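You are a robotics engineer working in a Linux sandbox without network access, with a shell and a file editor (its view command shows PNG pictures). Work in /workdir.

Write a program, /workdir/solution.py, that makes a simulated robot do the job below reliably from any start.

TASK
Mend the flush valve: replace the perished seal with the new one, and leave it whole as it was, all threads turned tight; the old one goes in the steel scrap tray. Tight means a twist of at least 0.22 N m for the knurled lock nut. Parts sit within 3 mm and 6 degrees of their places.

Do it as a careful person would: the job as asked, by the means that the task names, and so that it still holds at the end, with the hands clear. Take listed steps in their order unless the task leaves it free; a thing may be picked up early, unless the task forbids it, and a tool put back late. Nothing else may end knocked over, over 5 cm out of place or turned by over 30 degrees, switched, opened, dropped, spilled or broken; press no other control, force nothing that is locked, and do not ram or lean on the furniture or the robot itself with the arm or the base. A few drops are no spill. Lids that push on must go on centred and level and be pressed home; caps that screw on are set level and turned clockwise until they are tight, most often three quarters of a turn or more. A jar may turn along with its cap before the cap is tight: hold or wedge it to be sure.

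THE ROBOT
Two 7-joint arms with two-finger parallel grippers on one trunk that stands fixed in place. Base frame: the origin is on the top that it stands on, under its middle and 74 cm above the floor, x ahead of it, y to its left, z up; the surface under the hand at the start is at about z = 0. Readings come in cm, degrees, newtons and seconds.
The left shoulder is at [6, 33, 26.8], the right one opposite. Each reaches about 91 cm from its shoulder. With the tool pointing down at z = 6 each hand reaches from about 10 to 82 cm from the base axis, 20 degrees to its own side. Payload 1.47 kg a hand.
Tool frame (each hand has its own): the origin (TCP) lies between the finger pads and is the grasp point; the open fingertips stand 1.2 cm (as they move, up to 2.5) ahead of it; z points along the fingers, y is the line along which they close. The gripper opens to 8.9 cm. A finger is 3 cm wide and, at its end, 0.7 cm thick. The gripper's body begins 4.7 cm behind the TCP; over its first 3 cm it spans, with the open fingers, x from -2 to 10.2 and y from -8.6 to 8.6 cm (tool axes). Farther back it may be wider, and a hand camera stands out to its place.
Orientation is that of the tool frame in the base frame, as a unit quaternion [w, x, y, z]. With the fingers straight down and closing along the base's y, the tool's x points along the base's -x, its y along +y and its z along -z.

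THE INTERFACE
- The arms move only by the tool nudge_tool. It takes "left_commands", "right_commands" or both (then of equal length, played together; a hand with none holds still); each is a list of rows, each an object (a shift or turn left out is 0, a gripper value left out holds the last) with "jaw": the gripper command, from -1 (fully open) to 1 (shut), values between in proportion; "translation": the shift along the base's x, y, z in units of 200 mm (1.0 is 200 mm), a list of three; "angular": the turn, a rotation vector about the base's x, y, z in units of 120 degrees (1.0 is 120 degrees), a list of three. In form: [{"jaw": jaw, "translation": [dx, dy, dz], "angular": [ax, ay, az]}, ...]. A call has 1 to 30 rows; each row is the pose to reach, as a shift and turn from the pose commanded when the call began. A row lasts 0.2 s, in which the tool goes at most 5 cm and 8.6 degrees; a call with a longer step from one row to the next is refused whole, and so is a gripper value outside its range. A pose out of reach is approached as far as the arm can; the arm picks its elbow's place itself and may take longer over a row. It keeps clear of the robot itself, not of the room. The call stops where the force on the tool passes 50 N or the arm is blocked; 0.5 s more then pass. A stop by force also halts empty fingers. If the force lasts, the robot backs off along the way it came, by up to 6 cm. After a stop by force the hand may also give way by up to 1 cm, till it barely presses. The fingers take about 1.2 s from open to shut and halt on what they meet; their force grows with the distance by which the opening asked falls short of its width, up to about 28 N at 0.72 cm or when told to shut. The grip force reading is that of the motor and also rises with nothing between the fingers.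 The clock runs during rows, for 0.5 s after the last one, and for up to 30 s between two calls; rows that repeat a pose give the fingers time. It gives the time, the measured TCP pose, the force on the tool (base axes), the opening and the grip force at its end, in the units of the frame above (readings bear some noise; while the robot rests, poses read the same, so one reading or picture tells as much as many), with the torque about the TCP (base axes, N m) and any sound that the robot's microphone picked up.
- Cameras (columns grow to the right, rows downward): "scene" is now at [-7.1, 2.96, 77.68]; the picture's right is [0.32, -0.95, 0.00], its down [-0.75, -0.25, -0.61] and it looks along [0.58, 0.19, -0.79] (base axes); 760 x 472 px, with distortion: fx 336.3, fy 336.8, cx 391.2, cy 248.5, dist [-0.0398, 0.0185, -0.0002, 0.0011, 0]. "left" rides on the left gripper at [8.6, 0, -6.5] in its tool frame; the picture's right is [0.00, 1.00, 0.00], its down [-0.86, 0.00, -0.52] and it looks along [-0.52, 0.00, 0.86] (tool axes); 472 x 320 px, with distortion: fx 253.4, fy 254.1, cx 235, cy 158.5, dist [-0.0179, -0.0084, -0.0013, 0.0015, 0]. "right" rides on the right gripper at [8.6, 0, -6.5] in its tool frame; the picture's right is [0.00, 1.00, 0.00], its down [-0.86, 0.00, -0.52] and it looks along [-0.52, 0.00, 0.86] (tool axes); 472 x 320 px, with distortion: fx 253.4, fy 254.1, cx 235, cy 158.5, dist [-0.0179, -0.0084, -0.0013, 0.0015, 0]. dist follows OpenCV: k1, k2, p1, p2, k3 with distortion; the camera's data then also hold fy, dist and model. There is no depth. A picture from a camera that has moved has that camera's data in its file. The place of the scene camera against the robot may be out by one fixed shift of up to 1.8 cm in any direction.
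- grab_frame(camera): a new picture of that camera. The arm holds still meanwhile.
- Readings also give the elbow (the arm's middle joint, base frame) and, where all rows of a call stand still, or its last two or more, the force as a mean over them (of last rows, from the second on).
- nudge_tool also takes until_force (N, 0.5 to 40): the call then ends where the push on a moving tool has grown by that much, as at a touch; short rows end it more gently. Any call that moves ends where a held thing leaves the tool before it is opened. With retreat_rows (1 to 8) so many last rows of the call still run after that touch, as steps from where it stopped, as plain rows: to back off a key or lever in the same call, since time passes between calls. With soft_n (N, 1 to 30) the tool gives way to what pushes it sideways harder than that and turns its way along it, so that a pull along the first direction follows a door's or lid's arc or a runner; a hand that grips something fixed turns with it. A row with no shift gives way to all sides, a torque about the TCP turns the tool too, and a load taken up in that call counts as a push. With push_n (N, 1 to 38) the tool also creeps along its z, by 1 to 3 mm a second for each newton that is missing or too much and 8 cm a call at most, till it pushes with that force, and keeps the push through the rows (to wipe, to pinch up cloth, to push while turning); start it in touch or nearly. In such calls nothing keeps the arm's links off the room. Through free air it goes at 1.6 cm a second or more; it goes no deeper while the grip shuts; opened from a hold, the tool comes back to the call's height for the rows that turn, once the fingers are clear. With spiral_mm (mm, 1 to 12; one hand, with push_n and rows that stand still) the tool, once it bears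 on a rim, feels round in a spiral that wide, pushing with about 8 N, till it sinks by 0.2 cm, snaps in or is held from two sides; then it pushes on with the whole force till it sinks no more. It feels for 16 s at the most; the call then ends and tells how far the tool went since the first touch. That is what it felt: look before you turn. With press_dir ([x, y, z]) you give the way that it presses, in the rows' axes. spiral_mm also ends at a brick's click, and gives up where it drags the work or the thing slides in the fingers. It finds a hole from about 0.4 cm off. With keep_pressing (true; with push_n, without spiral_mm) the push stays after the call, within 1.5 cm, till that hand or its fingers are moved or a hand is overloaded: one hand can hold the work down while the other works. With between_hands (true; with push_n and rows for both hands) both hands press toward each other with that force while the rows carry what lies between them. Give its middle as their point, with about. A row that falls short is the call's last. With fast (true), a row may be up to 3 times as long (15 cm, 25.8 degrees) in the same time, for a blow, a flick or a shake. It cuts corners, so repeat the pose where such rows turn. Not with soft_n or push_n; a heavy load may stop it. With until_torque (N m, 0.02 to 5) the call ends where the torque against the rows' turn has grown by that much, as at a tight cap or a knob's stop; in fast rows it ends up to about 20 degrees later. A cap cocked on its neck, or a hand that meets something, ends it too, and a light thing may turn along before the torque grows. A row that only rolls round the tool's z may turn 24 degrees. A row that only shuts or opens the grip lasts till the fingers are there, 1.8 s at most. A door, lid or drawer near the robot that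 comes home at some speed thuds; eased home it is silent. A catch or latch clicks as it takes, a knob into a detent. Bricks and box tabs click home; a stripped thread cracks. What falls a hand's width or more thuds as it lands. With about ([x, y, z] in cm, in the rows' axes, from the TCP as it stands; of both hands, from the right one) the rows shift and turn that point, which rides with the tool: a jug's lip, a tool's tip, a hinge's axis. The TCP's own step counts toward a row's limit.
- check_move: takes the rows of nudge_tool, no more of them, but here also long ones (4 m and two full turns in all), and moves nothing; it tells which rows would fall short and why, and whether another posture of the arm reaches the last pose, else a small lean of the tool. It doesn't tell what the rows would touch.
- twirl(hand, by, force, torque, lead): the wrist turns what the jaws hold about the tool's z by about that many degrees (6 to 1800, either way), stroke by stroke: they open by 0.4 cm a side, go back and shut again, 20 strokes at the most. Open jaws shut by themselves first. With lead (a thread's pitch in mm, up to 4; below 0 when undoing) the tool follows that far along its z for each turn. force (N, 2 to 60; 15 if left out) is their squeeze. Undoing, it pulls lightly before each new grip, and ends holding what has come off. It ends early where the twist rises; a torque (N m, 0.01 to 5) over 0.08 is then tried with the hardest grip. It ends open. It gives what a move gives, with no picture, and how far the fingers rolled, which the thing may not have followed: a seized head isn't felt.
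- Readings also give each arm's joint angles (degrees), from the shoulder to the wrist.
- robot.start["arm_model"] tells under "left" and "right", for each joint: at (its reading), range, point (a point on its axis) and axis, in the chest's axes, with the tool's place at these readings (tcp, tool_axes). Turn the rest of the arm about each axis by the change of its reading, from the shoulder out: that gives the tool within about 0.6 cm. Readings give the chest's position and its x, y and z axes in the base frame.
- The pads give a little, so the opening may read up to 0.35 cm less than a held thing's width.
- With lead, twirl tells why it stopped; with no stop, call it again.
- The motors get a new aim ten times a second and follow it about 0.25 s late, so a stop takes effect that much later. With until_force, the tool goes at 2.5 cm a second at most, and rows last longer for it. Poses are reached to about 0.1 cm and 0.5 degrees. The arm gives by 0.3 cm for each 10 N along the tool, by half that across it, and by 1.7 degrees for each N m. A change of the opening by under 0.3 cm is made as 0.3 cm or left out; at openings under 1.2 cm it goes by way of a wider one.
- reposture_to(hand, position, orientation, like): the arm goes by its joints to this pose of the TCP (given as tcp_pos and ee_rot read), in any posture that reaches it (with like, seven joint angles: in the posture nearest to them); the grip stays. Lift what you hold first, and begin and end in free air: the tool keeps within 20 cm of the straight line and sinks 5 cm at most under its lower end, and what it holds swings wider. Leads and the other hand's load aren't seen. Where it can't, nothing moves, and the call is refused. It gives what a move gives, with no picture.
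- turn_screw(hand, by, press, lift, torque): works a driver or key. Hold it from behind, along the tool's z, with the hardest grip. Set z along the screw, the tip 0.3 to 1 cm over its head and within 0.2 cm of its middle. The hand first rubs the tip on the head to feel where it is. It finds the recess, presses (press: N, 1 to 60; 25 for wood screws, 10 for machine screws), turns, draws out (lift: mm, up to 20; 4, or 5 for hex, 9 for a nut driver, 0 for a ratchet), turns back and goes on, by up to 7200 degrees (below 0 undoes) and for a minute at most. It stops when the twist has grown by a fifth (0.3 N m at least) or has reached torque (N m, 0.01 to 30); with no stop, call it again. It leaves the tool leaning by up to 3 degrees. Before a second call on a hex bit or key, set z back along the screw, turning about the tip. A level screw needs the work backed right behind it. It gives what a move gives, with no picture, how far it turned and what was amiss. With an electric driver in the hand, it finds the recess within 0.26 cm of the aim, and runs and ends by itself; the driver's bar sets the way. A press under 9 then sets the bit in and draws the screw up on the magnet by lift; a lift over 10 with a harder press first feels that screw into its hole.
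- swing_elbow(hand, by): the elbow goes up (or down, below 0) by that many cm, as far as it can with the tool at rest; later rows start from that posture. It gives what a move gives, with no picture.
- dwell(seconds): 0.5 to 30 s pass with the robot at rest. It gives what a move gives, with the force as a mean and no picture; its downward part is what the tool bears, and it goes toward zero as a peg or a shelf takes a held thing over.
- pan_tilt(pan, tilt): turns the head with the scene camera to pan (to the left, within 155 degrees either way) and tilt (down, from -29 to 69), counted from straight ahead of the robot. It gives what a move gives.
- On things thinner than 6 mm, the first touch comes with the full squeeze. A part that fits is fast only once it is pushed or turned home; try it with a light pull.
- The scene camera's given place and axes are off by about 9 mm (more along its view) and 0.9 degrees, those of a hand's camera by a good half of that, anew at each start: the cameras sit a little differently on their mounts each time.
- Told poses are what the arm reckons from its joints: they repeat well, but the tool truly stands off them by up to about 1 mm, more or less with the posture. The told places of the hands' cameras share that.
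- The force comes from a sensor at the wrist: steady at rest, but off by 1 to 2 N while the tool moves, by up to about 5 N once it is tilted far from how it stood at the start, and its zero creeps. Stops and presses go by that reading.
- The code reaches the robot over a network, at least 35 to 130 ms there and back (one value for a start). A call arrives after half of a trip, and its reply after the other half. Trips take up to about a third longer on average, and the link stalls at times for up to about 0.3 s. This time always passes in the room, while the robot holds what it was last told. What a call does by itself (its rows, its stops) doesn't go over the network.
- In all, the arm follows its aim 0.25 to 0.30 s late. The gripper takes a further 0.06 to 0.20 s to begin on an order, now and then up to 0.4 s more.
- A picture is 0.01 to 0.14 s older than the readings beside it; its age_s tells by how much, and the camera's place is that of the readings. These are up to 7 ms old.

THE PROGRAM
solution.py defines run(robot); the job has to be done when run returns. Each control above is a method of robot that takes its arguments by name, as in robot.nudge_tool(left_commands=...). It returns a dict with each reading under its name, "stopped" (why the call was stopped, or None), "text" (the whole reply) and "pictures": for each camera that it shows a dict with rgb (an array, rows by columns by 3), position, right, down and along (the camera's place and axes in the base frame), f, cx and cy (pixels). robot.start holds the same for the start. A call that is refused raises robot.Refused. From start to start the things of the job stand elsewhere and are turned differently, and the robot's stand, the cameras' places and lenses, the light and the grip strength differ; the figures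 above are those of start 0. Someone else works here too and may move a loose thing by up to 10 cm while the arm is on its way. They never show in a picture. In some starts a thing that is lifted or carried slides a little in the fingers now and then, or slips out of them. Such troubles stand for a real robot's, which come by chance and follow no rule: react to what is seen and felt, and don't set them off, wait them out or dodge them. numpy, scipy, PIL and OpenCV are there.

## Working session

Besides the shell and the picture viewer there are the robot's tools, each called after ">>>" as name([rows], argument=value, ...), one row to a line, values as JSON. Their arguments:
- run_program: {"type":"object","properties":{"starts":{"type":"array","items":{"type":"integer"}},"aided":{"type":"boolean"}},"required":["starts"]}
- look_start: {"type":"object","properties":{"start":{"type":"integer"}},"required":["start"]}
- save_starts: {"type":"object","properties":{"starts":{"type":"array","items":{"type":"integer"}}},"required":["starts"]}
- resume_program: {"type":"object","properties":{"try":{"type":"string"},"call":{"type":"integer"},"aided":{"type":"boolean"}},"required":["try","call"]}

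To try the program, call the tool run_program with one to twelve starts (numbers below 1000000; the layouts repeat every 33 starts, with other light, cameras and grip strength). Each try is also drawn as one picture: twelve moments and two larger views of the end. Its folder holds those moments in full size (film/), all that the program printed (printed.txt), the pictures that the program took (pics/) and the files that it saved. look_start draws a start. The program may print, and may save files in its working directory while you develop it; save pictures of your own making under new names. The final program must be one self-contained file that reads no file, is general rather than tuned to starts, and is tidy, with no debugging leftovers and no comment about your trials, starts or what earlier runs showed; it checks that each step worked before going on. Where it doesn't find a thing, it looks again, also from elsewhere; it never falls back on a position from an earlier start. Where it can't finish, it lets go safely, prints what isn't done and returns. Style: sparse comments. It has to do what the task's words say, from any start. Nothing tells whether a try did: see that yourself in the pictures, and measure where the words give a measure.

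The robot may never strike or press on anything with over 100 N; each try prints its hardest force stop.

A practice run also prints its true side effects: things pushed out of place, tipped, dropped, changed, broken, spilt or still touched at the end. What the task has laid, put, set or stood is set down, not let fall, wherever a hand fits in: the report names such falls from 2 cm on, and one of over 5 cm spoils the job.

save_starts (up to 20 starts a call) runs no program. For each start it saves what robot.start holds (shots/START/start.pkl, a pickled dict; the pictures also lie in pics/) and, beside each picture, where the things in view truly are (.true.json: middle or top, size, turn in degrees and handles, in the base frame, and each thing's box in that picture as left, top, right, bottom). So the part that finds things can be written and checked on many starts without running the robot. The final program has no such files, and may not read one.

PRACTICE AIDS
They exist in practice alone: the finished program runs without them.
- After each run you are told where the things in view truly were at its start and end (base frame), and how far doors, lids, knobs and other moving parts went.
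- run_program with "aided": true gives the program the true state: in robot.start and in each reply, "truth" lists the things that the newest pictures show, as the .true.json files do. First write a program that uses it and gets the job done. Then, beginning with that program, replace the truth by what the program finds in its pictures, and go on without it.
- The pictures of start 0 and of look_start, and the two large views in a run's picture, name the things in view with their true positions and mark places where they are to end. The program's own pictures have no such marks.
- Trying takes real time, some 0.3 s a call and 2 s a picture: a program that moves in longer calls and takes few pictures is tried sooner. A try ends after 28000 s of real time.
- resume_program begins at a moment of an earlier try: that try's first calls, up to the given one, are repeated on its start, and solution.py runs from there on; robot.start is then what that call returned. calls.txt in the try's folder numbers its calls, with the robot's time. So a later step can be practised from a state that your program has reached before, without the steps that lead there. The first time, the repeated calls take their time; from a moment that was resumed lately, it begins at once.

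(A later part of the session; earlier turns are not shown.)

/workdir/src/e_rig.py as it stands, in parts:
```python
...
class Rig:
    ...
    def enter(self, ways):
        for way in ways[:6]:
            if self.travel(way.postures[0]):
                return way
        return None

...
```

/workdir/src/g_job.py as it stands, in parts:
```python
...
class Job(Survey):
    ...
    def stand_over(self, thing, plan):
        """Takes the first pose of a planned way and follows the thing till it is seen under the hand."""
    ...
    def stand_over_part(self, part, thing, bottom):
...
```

```bash
cd /workdir; cat > dev/show.sh <<'E'
#!/bin/bash
# compact view of a log
grep -v '\* spot' $1/log.txt | grep -v '\.look ' | sed -e 's/stand_over_part.stand_over.enter.//; s/stand_over.enter.//; s/\* locate/loc/; s/      TRUE/  T/; s/ q\[.*\]//; s/>> stopped: //' | cut -c1-${W:-150} | sed -n "${2:-1},${3:-9999}p"
E
chmod +x dev/show.sh; dev/show.sh runs/023_start0 28 175
```

```text
27 t=37.8 unscrew.roll L p[48.36 24.80 17.24] az-20 F[1.5 0.9 0.6] Mz-0.030 w3.35
  T base[48.3, 24.8, 8.1]/-165.0/tilt1 tube[48.3, 24.8, 8.2]/-165.0/tilt1 hous[48.3, 24.8, 7.8]/-165.0/tilt1 nut[48.3, 24.8, 15.4]/125.0/tilt1 old[48.
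28 t=41.9 unscrew.wind_back.roll L p[48.32 24.73 17.20] az-0 F[0.0 -0.2 0.1] Mz0.000 w4.32
  T base[48.4, 24.8, 8.1]/-166.0 tube[48.4, 24.8, 8.2]/-166.0 hous[48.4, 24.8, 7.8]/-166.0 nut[48.4, 24.8, 15.3]/125.0 old[48.4, 24.8, 3.5]/-166.0
29 t=43.3 unscrew.wind_back.grip L p[48.34 24.75 17.21] az-0 F[-0.2 0.5 0.3] Mz0.000 w3.33
  T nut[48.4, 24.7, 15.3]/125.0
30 t=47.3 unscrew.roll L p[48.27 24.66 17.33] az-20 F[-0.1 0.4 0.2] Mz0.000 w3.33
  T base[48.3, 24.7, 8.1]/-164.0 tube[48.3, 24.7, 8.2]/-164.0 hous[48.3, 24.7, 7.8]/-164.0 nut[48.3, 24.6, 15.5]/105.0 old[48.3, 24.7, 3.5]/-164.0
31 t=51.3 unscrew.wind_back.roll L p[48.34 24.74 17.37] az-0 F[0.1 -0.1 0.4] Mz0.020 w4.45
  T nut[48.3, 24.7, 15.5]/105.0
32 t=52.6 unscrew.wind_back.grip L p[48.36 24.72 17.38] az0 F[-0.2 -0.7 0.1] Mz0.000 w3.25
33 t=56.6 unscrew.roll L p[48.35 24.84 17.50] az-20 F[1.0 -0.5 -0.5] Mz0.000 w3.25
  T base[48.3, 24.8, 8.1]/-159.0 tube[48.3, 24.8, 8.2]/-159.0 hous[48.3, 24.8, 7.8]/-159.0 nut[48.3, 24.8, 15.6]/85.0 old[48.3, 24.8, 3.5]/-159.0
34 t=60.6 unscrew.wind_back.roll L p[48.37 24.72 17.55] az-0 F[-0.2 0.0 0.1] Mz0.000 w4.37
35 t=62.0 unscrew.wind_back.grip L p[48.37 24.74 17.56] az-0 F[-0.1 0.8 0.4] Mz0.010 w3.35
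  T nut[48.3, 24.7, 15.6]/85.0
36 t=66.0 unscrew.roll L p[48.41 24.74 17.70] az-20 F[1.7 0.5 0.5] Mz-0.010 w3.33
  T base[48.5, 24.8, 8.1]/-148.0/tilt1 tube[48.5, 24.8, 8.3]/-148.0/tilt1 hous[48.5, 24.8, 7.9]/-148.0/tilt1 nut[48.4, 24.8, 15.8]/65.0/tilt1 old[48.6
37 t=70.0 unscrew.wind_back.roll L p[48.32 24.73 17.62] az-0 F[0.0 0.0 -0.1] Mz0.000 w4.45
  T base[48.6, 24.7, 8.1]/-149.0 tube[48.6, 24.7, 8.2]/-149.0 hous[48.6, 24.7, 7.8]/-149.0 nut[48.6, 24.7, 15.7]/65.0 old[48.6, 24.7, 3.5]/-149.0
38 t=71.3 unscrew.wind_back.grip L p[48.33 24.72 17.62] az-0 F[-0.3 -0.4 -0.1] Mz0.020 w3.33
39 t=75.5 unscrew.roll L p[48.31 24.71 17.79] az-20 F[0.2 1.0 0.5] Mz0.020 w3.33
  T base[48.5, 24.7, 8.1]/-144.0 tube[48.5, 24.7, 8.2]/-144.0 hous[48.5, 24.7, 7.8]/-144.0 nut[48.6, 24.6, 15.9]/45.0 old[48.5, 24.7, 3.5]/-144.0
40 t=76.3 unscrew.on_thread L p[48.28 24.73 17.78] az-20 F[0.2 0.4 -2.2] Mz0.010 w3.33
  T base[48.5, 24.7, 8.1]/-143.0 tube[48.5, 24.7, 8.2]/-143.0 hous[48.5, 24.7, 7.8]/-143.0 nut[48.5, 24.6, 15.9]/45.0 old[48.5, 24.7, 3.5]/-143.0
41 t=77.1 unscrew.on_thread L p[48.30 24.73 17.78] az-20 F[-0.7 0.4 -0.2] Mz0.000 w3.33
  T nut[48.6, 24.7, 15.9]/45.0
42 t=81.1 unscrew.wind_back.roll L p[48.32 24.68 17.76] az-0 F[0.0 0.0 0.1] Mz0.010 w4.45
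  T nut[48.5, 24.7, 15.9]/45.0
43 t=82.5 unscrew.wind_back.grip L p[48.31 24.69 17.76] az-0 F[0.0 0.4 0.2] Mz-0.010 w3.25
44 t=86.5 unscrew.roll L p[48.33 24.72 17.90] az-20 F[-0.4 0.8 0.6] Mz-0.010 w3.25
  T nut[48.5, 24.7, 16.0]/25.0
45 t=87.2 unscrew.on_thread L p[48.30 24.72 17.98] az-20 F[0.1 0.2 -2.6] Mz0.000 w3.25
  T base[48.4, 24.7, 8.1]/-142.0 tube[48.4, 24.7, 8.3]/-142.0 hous[48.4, 24.7, 7.9]/-142.0 nut[48.4, 24.7, 16.1]/25.0 old[48.4, 24.7, 3.5]/-142.0
46 t=88.0 unscrew.on_thread L p[48.34 24.73 17.92] az-20 F[-0.1 0.3 -1.0] Mz-0.010 w3.25
  T base[48.5, 24.7, 8.1]/-142.0 tube[48.5, 24.7, 8.2]/-142.0 hous[48.5, 24.7, 7.8]/-142.0 nut[48.5, 24.7, 16.0]/25.0 old[48.5, 24.7, 3.5]/-142.0
47 t=92.2 unscrew.wind_back.roll L p[48.35 24.73 17.96] az-0 F[0.2 0.4 0.1] Mz0.010 w4.37
48 t=93.4 unscrew.wind_back.grip L p[48.32 24.69 17.96] az-0 F[-0.1 -0.3 0.1] Mz0.010 w3.35
49 t=97.4 unscrew.roll L p[48.32 24.76 18.12] az-20 F[0.5 0.4 -0.4] Mz-0.010 w3.33
  T base[48.5, 24.7, 8.1]/-140.0 tube[48.5, 24.7, 8.2]/-140.0 hous[48.5, 24.7, 7.8]/-140.0 nut[48.5, 24.7, 16.2]/5.0 old[48.6, 24.7, 3.5]/-140.0
50 t=98.1 unscrew.on_thread L p[48.34 24.78 18.21] az-20 F[0.5 0.4 -0.4] Mz-0.010 w3.33
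  T base[48.6, 24.7, 8.1]/-140.0 hous[48.6, 24.7, 7.8]/-140.0 nut[48.5, 24.7, 16.3]/5.0 old[48.6, 24.8, 3.5]/-140.0
51 t=98.9 unscrew.on_thread L p[48.36 24.78 18.40] az-20 F[0.6 0.3 -0.6] Mz-0.010 w3.33
  T base[48.6, 24.8, 8.1]/-140.0 tube[48.6, 24.8, 8.2]/-140.0 nut[48.5, 24.7, 16.5]/5.0
52 t=99.7 unscrew.on_thread L p[48.38 24.77 18.48] az-20 F[0.2 0.3 -0.5] Mz-0.010 w3.33
  T hous[48.6, 24.8, 7.8]/-140.0 nut[48.5, 24.7, 16.6]/5.0
53 t=100.4 unscrew.lift.move L p[48.32 24.76 20.64] az-20 F[-0.1 -0.2 -0.3] Mz-0.010 w3.33
  T nut[48.5, 24.7, 18.7]/5.0
54 t=102.0 set_aside.travel L p[44.97 8.98 20.63] az-60 F[-0.1 0.1 -0.1] Mz0.000 w3.33
  T nut[45.0, 8.8, 18.7]/-35.0
55 t=103.3 set_aside.move L p[45.00 8.96 5.22] az-60 F[-0.1 -0.1 0.1] Mz0.000 w3.33
  T nut[45.1, 8.8, 3.3]/-35.0
56 t=105.6 set_aside.lower.move L p[45.02 8.97 2.69] az-60 F[-0.2 0.2 0.3] Mz0.000 w3.33 >> stopped in row 8 (left hand): the force on the tool change
  T nut[45.1, 8.8, 0.8]/-35.0
57 t=106.7 set_aside.lower.move L p[45.04 8.94 2.69] az-60 F[-0.2 0.1 0.3] Mz0.000 w3.33 >> stopped in row 2 (left hand): the force on the tool change
58 t=107.7 set_aside.lower.move L p[45.01 8.96 2.69] az-60 F[-0.1 0.0 0.2] Mz0.000 w3.33 >> stopped in row 2 (left hand): the force on the tool change
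59 t=108.7 set_aside.lower.move L p[45.02 8.96 2.69] az-60 F[-0.1 0.2 0.4] Mz-0.010 w3.33 >> stopped in row 2 (left hand): the force on the tool chang
60 t=111.0 set_aside.let_go L p[45.01 8.97 2.69] az-60 F[-0.1 0.2 -0.1] Mz-0.010 w4.63
61 t=112.0 set_aside.let_go.move L p[44.98 9.00 7.13] az-60 F[-0.2 0.2 0.0] Mz0.000 w4.63
62 t=113.5 cpu=0.3 take.travel L p[45.46 9.29 19.83] az-59 F[-0.1 0.0 -0.3] Mz-0.010 w4.63
63 t=114.6 take.travel L p[48.34 24.88 21.59] az-45 F[0.2 0.1 0.2] Mz0.000 w4.63
    loc ('valve', True, [48.6, 24.73])
65 t=116.1 take.move L p[48.57 24.60 20.11] az-45 F[-0.1 -0.1 -0.2] Mz0.000 w7.72
66 t=116.8 take.move L p[48.64 24.71 19.57] az-45 F[0.1 0.1 -0.1] Mz-0.010 w7.72
67 t=119.8 take.lower.move L p[48.58 24.73 13.57] az-45 F[0.0 0.1 0.0] Mz-0.020 w7.72
68 t=121.7 take.grip L p[48.58 24.74 13.59] az-45 F[0.0 -0.1 0.2] Mz-0.010 w5.77
69 t=123.7 take.lift.move L p[48.57 24.71 30.36] az-45 F[-0.1 0.1 -0.8] Mz-0.010 w5.77
  T hous[48.5, 24.7, 24.6]/-140.0
70 t=125.3 set_aside.travel L p[60.01 11.98 30.33] az-60 F[-0.2 0.3 -0.6] Mz-0.010 w5.77
  T hous[60.0, 12.0, 24.5]/-156.0
71 t=126.7 set_aside.move L p[60.03 11.96 14.85] az-60 F[-0.1 0.1 -0.4] Mz0.010 w5.77
  T hous[60.0, 11.9, 9.1]/-156.0
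72 t=129.1 set_aside.lower.move L p[60.03 11.93 12.38] az-60 F[0.0 -0.1 0.5] Mz-0.010 w5.77 >> stopped in row 8 (left hand): the force on the tool cha
  T hous[60.0, 11.9, 6.6]/-156.0
73 t=130.2 set_aside.lower.move L p[59.99 12.00 12.39] az-60 F[-0.4 0.0 0.5] Mz0.010 w5.77 >> stopped in row 2 (left hand): the force on the tool chan
  T hous[60.0, 12.0, 6.6]/-156.0
74 t=131.2 set_aside.lower.move L p[60.03 11.99 12.39] az-60 F[-0.2 -0.1 0.3] Mz0.000 w5.77 >> stopped in row 2 (left hand): the force on the tool cha
75 t=132.3 set_aside.lower.move L p[60.01 12.00 12.39] az-60 F[-0.1 -0.2 0.3] Mz0.000 w5.77 >> stopped in row 2 (left hand): the force on the tool cha
76 t=134.2 set_aside.let_go L p[60.01 12.00 12.39] az-60 F[-0.1 -0.1 -0.3] Mz0.000 w7.07
77 t=135.2 set_aside.let_go.move L p[59.97 12.00 18.67] az-60 F[-0.2 0.0 -0.7] Mz-0.010 w7.07
78 t=136.8 take.travel L p[48.57 24.82 21.60] az-75 F[-0.4 0.1 -0.4] Mz-0.010 w7.07
    loc ('valve', True, [48.6, 24.81])
80 t=138.2 take.move L p[48.67 24.72 20.10] az-75 F[-0.2 0.1 -0.1] Mz0.000 w4.39
81 t=139.0 take.move L p[48.57 24.76 19.58] az-75 F[-0.2 0.4 -0.1] Mz-0.010 w4.39
82 t=142.1 take.lower.move L p[48.51 24.83 13.15] az-75 F[0.0 0.4 -0.1] Mz0.000 w4.39
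83 t=143.6 take.grip L p[48.53 24.83 13.19] az-75 F[-0.2 0.2 -0.1] Mz-0.020 w2.39
  T tube[48.6, 24.7, 8.2]/-140.0
84 t=145.4 take.lift.move L p[48.48 24.83 27.38] az-75 F[-0.2 0.0 -0.9] Mz0.000 w2.39
  T base[48.5, 24.8, 8.1]/-140.0 tube[48.5, 24.7, 22.4]/-140.0 old[48.5, 24.8, 3.5]/-140.0
85 t=147.1 set_aside.travel L p[32.92 10.47 27.38] az-120 F[0.3 0.0 -0.4] Mz-0.010 w2.39
  T tube[32.9, 10.4, 22.4]/175.0/tilt1
86 t=148.5 set_aside.move L p[33.03 10.46 12.06] az-120 F[-0.1 -0.1 -0.4] Mz0.000 w2.39
  T tube[33.0, 10.4, 7.1]/175.0/tilt1
87 t=150.7 set_aside.lower.move L p[33.04 10.49 9.48] az-120 F[-0.1 0.1 0.5] Mz0.000 w2.39 >> stopped in row 8 (left hand): the force on the tool chan
  T tube[33.0, 10.4, 4.5]/175.0
88 t=151.8 set_aside.lower.move L p[33.03 10.50 9.48] az-120 F[-0.1 0.0 0.1] Mz0.010 w2.39 >> stopped in row 2 (left hand): the force on the tool chan
89 t=152.8 set_aside.lower.move L p[33.02 10.51 9.48] az-120 F[-0.1 0.4 0.1] Mz0.000 w2.39 >> stopped in row 2 (left hand): the force on the tool chan
90 t=153.8 set_aside.lower.move L p[32.97 10.51 9.48] az-120 F[-0.2 0.3 0.1] Mz0.000 w2.39 >> stopped in row 2 (left hand): the force on the tool chan
  T tube[32.9, 10.4, 4.5]/175.0
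91 t=155.8 set_aside.let_go L p[32.97 10.50 9.48] az-120 F[0.0 0.2 0.0] Mz0.000 w3.69
92 t=156.8 set_aside.let_go.move L p[32.97 10.53 14.47] az-120 F[-0.1 0.2 -0.3] Mz-0.010 w3.69
93 t=158.6 take.travel L p[48.64 24.87 21.63] az-135 F[0.0 -0.3 0.0] Mz0.000 w3.69
    loc ('valve', True, [48.54, 24.83])
95 t=160.4 take.move L p[49.07 25.30 20.12] az-135 F[-1.2 0.4 -1.4] Mz0.090 w5.95
96 t=161.2 take.move L p[49.06 25.45 19.62] az-135 F[-0.9 0.3 -0.7] Mz0.090 w5.95
97 t=167.7 take.lower.move L p[49.09 25.42 4.83] az-135 F[-0.8 0.4 -0.6] Mz0.090 w5.95
98 t=169.5 take.grip L p[49.10 25.42 4.85] az-135 F[-0.9 0.5 -0.6] Mz0.090 w4.68
  T old[48.5, 24.8, 3.5]/-141.0
99 t=171.3 take.lift.move L p[49.10 25.42 19.53] az-135 F[-1.0 0.2 -1.4] Mz0.080 w4.68
  T old[48.5, 24.8, 18.2]/-141.0
100 t=173.4 discard.enter.travel L p[64.71 27.36 32.93] az154 F[-0.4 -0.2 -0.3] Mz0.010 w4.68
  T old[64.9, 26.8, 31.4]/164.0/tilt50
101 discard.enter.travel REFUSED it found no way there; nothing moved
102 t=175.8 discard.enter.travel L p[74.81 21.42 16.90] az60 F[1.1 -0.3 0.2] Mz0.080 w4.68
  T old[75.1, 22.0, 15.4]/54.0/tilt10
104 t=178.1 discard.move L p[78.73 27.53 7.22] az60 F[1.3 -0.4 0.5] Mz0.130 w4.68
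  T old[79.2, 28.3, 5.8]/55.0
105 t=180.8 discard.lower.move L p[78.72 27.51 3.20] az60 F[1.3 -0.2 1.0] Mz0.120 w4.68 >> stopped in row 9 (left hand): the force on the tool changed
  T old[79.2, 28.3, 1.8]/55.0
106 t=181.9 discard.lower.move L p[78.67 27.50 3.20] az60 F[1.5 -0.4 1.2] Mz0.150 w4.68 >> stopped in row 1 (left hand): the force on the tool changed
  T old[79.1, 28.2, 1.8]/55.0
107 t=182.9 discard.lower.move L p[78.73 27.51 3.20] az60 F[1.4 -0.3 1.2] Mz0.160 w4.68 >> stopped in row 1 (left hand): the force on the tool changed
  T old[79.2, 28.3, 1.8]/55.0
108 t=184.0 discard.lower.move L p[78.68 27.50 3.20] az60 F[1.3 -0.2 1.2] Mz0.130 w4.68 >> stopped in row 1 (left hand): the force on the tool changed
  T old[79.1, 28.2, 1.8]/55.0
109 t=186.7 discard.let_go L p[78.60 27.51 3.07] az60 F[1.4 -0.4 0.6] Mz0.150 w5.95
  T old[79.1, 28.2, 0.7]/54.0
110 t=188.0 discard.let_go.move L p[78.66 27.57 14.08] az60 F[1.2 -0.2 0.8] Mz0.130 w5.95
111 t=190.6 take.travel L p[31.05 23.86 22.16] az162 F[-0.6 0.6 -0.4] Mz0.030 w5.95
112 t=191.9 take.travel L p[28.12 28.74 9.98] az-165 F[-0.6 0.2 -0.4] Mz0.010 w5.95
    loc ('new seal', True, [25.17, 28.46])
114 t=193.2 take.move L p[25.97 28.72 8.53] az-165 F[-1.1 0.6 -1.0] Mz0.100 w5.95
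115 t=193.9 take.move L p[25.98 28.68 7.95] az-165 F[-0.9 0.4 -0.7] Mz0.050 w5.95
116 t=196.2 take.lower.move L p[25.98 28.68 3.69] az-165 F[-0.9 0.6 -0.6] Mz0.080 w5.95
117 t=198.1 take.grip L p[25.98 28.68 3.68] az-165 F[-0.9 0.6 -0.4] Mz0.090 w4.52
  T new[25.1, 28.4, 2.3]/180.0
118 t=200.1 take.lift.move L p[25.93 28.65 19.59] az-165 F[-0.7 0.6 -0.9] Mz0.070 w4.52
  T new[25.0, 28.4, 18.2]/180.0
119 t=201.6 refit.travel L p[48.70 24.68 26.86] az-150 F[0.3 0.1 -0.4] Mz0.010 w4.52
  T new[48.9, 24.8, 25.2]/-169.0/tilt40
120 t=202.5 refit.travel L p[48.53 24.85 21.61] az-150 F[0.1 0.2 -0.1] Mz-0.010 w4.52
  T new[48.7, 24.9, 19.9]/-169.0/tilt40
    loc ('valve', True, [48.5, 24.93])
122 t=204.2 refit.thread_on.move L p[49.26 25.21 19.14] az-150 F[-0.8 0.5 -0.4] Mz0.080 w4.52
  T new[48.5, 24.8, 17.7]/-165.0
123 t=204.9 refit.thread_on.move L p[49.25 25.24 18.51] az-150 F[-1.1 0.4 -0.6] Mz0.090 w4.52
  T new[48.5, 24.8, 17.1]/-165.0
124 t=206.7 refit.thread_on.lower.move L p[49.21 25.24 16.94] az-150 F[-0.9 0.3 -0.8] Mz0.070 w4.52
```

View /workdir/runs/023_start0/film.png

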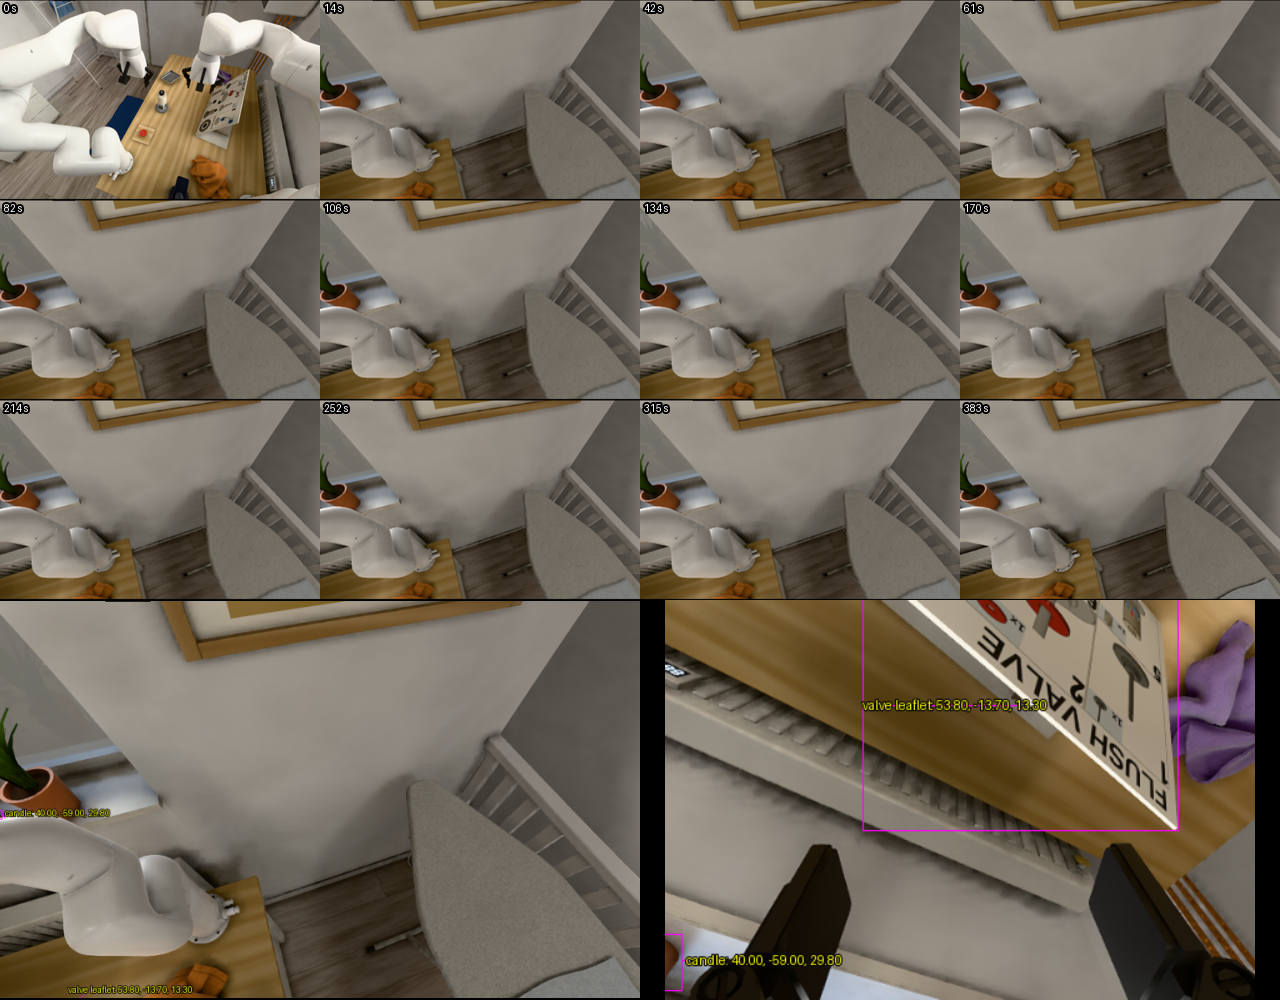

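```bash
cd /workdir; wc -l src/*.py; cat src/a_geom.py src/b_arm.py
```

```text
   59 src/a_geom.py
  100 src/b_arm.py
  279 src/c_vision.py
  131 src/d_room.py
  253 src/e_rig.py
  154 src/f_survey.py
  457 src/g_job.py
 1433 total
"""Replaces the seal of a flush valve: strips the valve, swaps the seal, rebuilds it and tightens the nut."""
import cv2
import numpy as np
from scipy import ndimage, optimize
from scipy.sparse import csgraph
from scipy.spatial.transform import Rotation

# Lengths are in cm, angles in degrees, forces in N.
UP = np.array([0.0, 0.0, 1.0])
HANDS = ("left", "right")


class Failed(Exception):
    pass


class Lost(Failed):
    pass


def turn(vector):
    return Rotation.from_rotvec(vector, degrees=True).as_matrix()


def turn_between(r0, r1):
    return Rotation.from_matrix(r1 @ np.swapaxes(r0, -1, -2)).as_rotvec(degrees=True)


def from_quat(q):
    return Rotation.from_quat([q[1], q[2], q[3], q[0]]).as_matrix()


def to_quat(r):
    x, y, z, w = Rotation.from_matrix(r).as_quat()
    return [float(w), float(x), float(y), float(z)]


def hand_axes(azimuth, pitch=90.0):
    """Fingers point toward azimuth and down by pitch; the camera trails behind and under them."""
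    a, p = np.radians(np.broadcast_arrays(azimuth, pitch))
    z = np.stack([np.cos(a) * np.cos(p), np.sin(a) * np.cos(p), -np.sin(p)], -1)
    x = -np.stack([np.cos(a) * np.sin(p), np.sin(a) * np.sin(p), np.cos(p)], -1)
    return np.stack([x, np.cross(z, x), z], -1)


def azimuth_of(r):
    return float(np.degrees(np.arctan2(-r[0, 1], r[1, 1])))


def wrap(angle):
    return (angle + 180.0) % 360.0 - 180.0


def at(xy, z):
    return np.array([xy[0], xy[1], z], float)


def norm(v):
    return np.linalg.norm(v, axis=-1)


# Link number, then x, y, z from the shoulder with the right arm straight up, then radius.
LINKS = np.array([
    (0, 0, 0, -26, 6.5), (0, -8, 0, -24, 2.5), (0, 0, 0, -18, 5), (1, 0, 0, -9, 5), (1, 0, -1, 0, 5.8),
    (2, 0, 8, 0, 5.5), (2, 0, 8, 7, 5), (2, 0, 4, 12, 5), (2, 0, 0, 16, 5), (3, 0, 0, 22, 5), (3, 5.2, 1, 29.3, 5.5),
    (4, 5.2, -8, 29.3, 5.5), (4, -2.5, -8, 32, 5), (4, -2.5, -2, 36, 5), (4, -2.5, 0, 42, 4.6), (5, -2.5, 0, 48, 4.6),
    (5, -2.5, -4, 55, 4.6), (5, -2.5, -6, 63.5, 4.6), (6, -2.5, 0, 63.5, 4.6), (6, -10.1, 0, 62, 4.8),
    (6, -10.1, 0, 69, 4.6)], float)
MAST = np.array([(0, 0, 2, 5.5), (4.5, 0, 9, 3.2), (-1, 0, 9, 3.6), (-8, 0, 9, 4)]
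                + [(1.8 - 0.245 * z, 0, z, 2.2) for z in range(13, 72, 3)], float)


def tip_ahead(opening):
    return np.sqrt(5.5 ** 2 - (opening / 2 - 0.9) ** 2) - 3.0


def hand_spheres(opening):
    """The hand in its tool frame; the last four spheres are the fingers."""
    half, tip = opening / 2, tip_ahead(opening)
    body = [(0, 0, -13, 4.3), (8.9, 0, -7.8, 2.0), (5.5, 0, -10.5, 1.5), (-4.2, 0, -9.6, 2.4), (0, 0, -6.5, 2.2)]
    sides = [(2.5, -8.5, 3.2), (3.2 + 0.55 * half, -4.5, 2.2), (half + 1.8, tip - 4.2, 1.7), (half + 0.4, tip - 1.4, 1.6)]
    return np.array(body + [(0, s * y, z, r) for y, z, r in sides for s in (-1, 1)], float)


def finger_hulls(opening):
    half, tip = opening / 2 - 0.15, tip_ahead(opening) + 0.2
    profile = [(half, tip), (half + 1.4, tip), (half, -3.5), (half + 3.0, tip - 3.2), (half + 6.5, -3.5)]
    return [np.array([(x, side * y, z) for y, z in profile for x in (-1.7, 1.7)]) for side in (-1, 1)]


class Kinematics:
    """One arm as a chain of turns about the axes of its straight-up posture."""

    def __init__(self, start, hand):
        model = start["arm_model"][hand]
        chest, origin = np.array(start["chest axes"]).T, np.array(start["chest position"])
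        points = np.array(model["point"]) @ chest.T + origin
        axes = np.array(model["axis"]) @ chest.T
        axes /= norm(axes)[:, None]
        tcp, tool = chest @ model["tcp"] + origin, chest @ np.array(model["tool_axes"]).T
        for i in range(6, -1, -1):
            r = turn(-model["at"][i] * axes[i])
            points[i + 1:] = (points[i + 1:] - points[i]) @ r.T + points[i]
            axes[i + 1:] = axes[i + 1:] @ r.T
            tcp, tool = r @ (tcp - points[i]) + points[i], r @ tool
        self.points, self.axes, self.tcp = points, axes, tcp
        self.tool = Rotation.from_matrix(tool).as_matrix()
        self.low, self.high = np.array(model["range"]).T
        self.shoulder, self.side = points[0], float(np.sign(axes[0, 2]))
        self.cross = np.array([np.cross(np.eye(3), a) for a in axes])

    def frames(self, q):
        angle = np.radians(q)[..., None, None]
        steps = np.eye(3) + np.sin(angle) * self.cross + (1 - np.cos(angle)) * (self.cross @ self.cross)
        shifts = self.points - (steps @ self.points[:, :, None])[..., 0]
        rs = np.empty(q.shape[:-1] + (8, 3, 3))
        ts = np.zeros(q.shape[:-1] + (8, 3))
        rs[..., 0, :, :] = np.eye(3)
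        for i in range(7):
            r = rs[..., i, :, :]
            rs[..., i + 1, :, :] = r @ steps[..., i, :, :]
            ts[..., i + 1, :] = ts[..., i, :] + (r @ shifts[..., i, :, None])[..., 0]
        return rs, ts

    def pose(self, q):
        rs, ts = self.frames(np.asarray(q, float))
        return rs[..., 7, :, :] @ self.tcp + ts[..., 7, :], rs[..., 7, :, :] @ self.tool

    def solve(self, q, p, r, rounds=25, swivel=None):
        """Damped least squares from postures q to poses (p, r); swivel is the third joint's wanted angle."""
        q = np.array(q, float)
        for k in range(rounds + 1):
            rs, ts = self.frames(q)
            tcp = rs[:, 7] @ self.tcp + ts[:, 7]
            error = np.hstack([(p - tcp) / 30, np.radians(turn_between(rs[:, 7] @ self.tool, r))])
            if k == rounds or (swivel is None and np.abs(error).max() < 1e-3):
                return q, norm(error) < 5e-3
            axes = (rs[:, :7] @ self.axes[:, :, None])[..., 0]
            points = (rs[:, :7] @ self.points[:, :, None])[..., 0] + ts[:, :7]
            jac = np.concatenate([np.cross(axes, tcp[:, None] - points) / 30, axes], -1).transpose(0, 2, 1)
            if swivel is not None:
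                jac = np.concatenate([jac, np.broadcast_to(np.eye(7)[2], (len(q), 1, 7))], 1)
                error = np.hstack([error, np.radians(swivel - q[:, 2])[:, None]])
            gram = jac @ jac.transpose(0, 2, 1) + 1e-3 * np.eye(jac.shape[1])
            step = (jac.transpose(0, 2, 1) @ np.linalg.solve(gram, error[..., None]))[..., 0]
            step *= np.minimum(1, 0.5 / (np.abs(step).max(1, keepdims=True) + 1e-9))
            q += np.degrees(step)
            q[:, :6] = np.clip(q[:, :6], self.low[:6], self.high[:6])

    def spheres(self, q, opening):
        """Spheres (x, y, z, radius) that cover the arm's links and then the hand."""
        rs, ts = self.frames(np.asarray(q, float))
        link = LINKS[:, 0].astype(int)
        local = np.vstack([self.shoulder + LINKS[:, 1:4] * [1, self.side, 1],
                           self.tcp + hand_spheres(opening)[:, :3] @ self.tool.T])
        link = np.concatenate([link, np.full(len(local) - len(link), 7)])
        centres = (rs[..., link, :, :] @ local[:, :, None])[..., 0] + ts[..., link, :]
        radii = np.concatenate([LINKS[:, 4], hand_spheres(opening)[:, 3]])
        return np.concatenate([centres, np.broadcast_to(radii[:, None], centres.shape[:-1] + (1,))], -1)
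```

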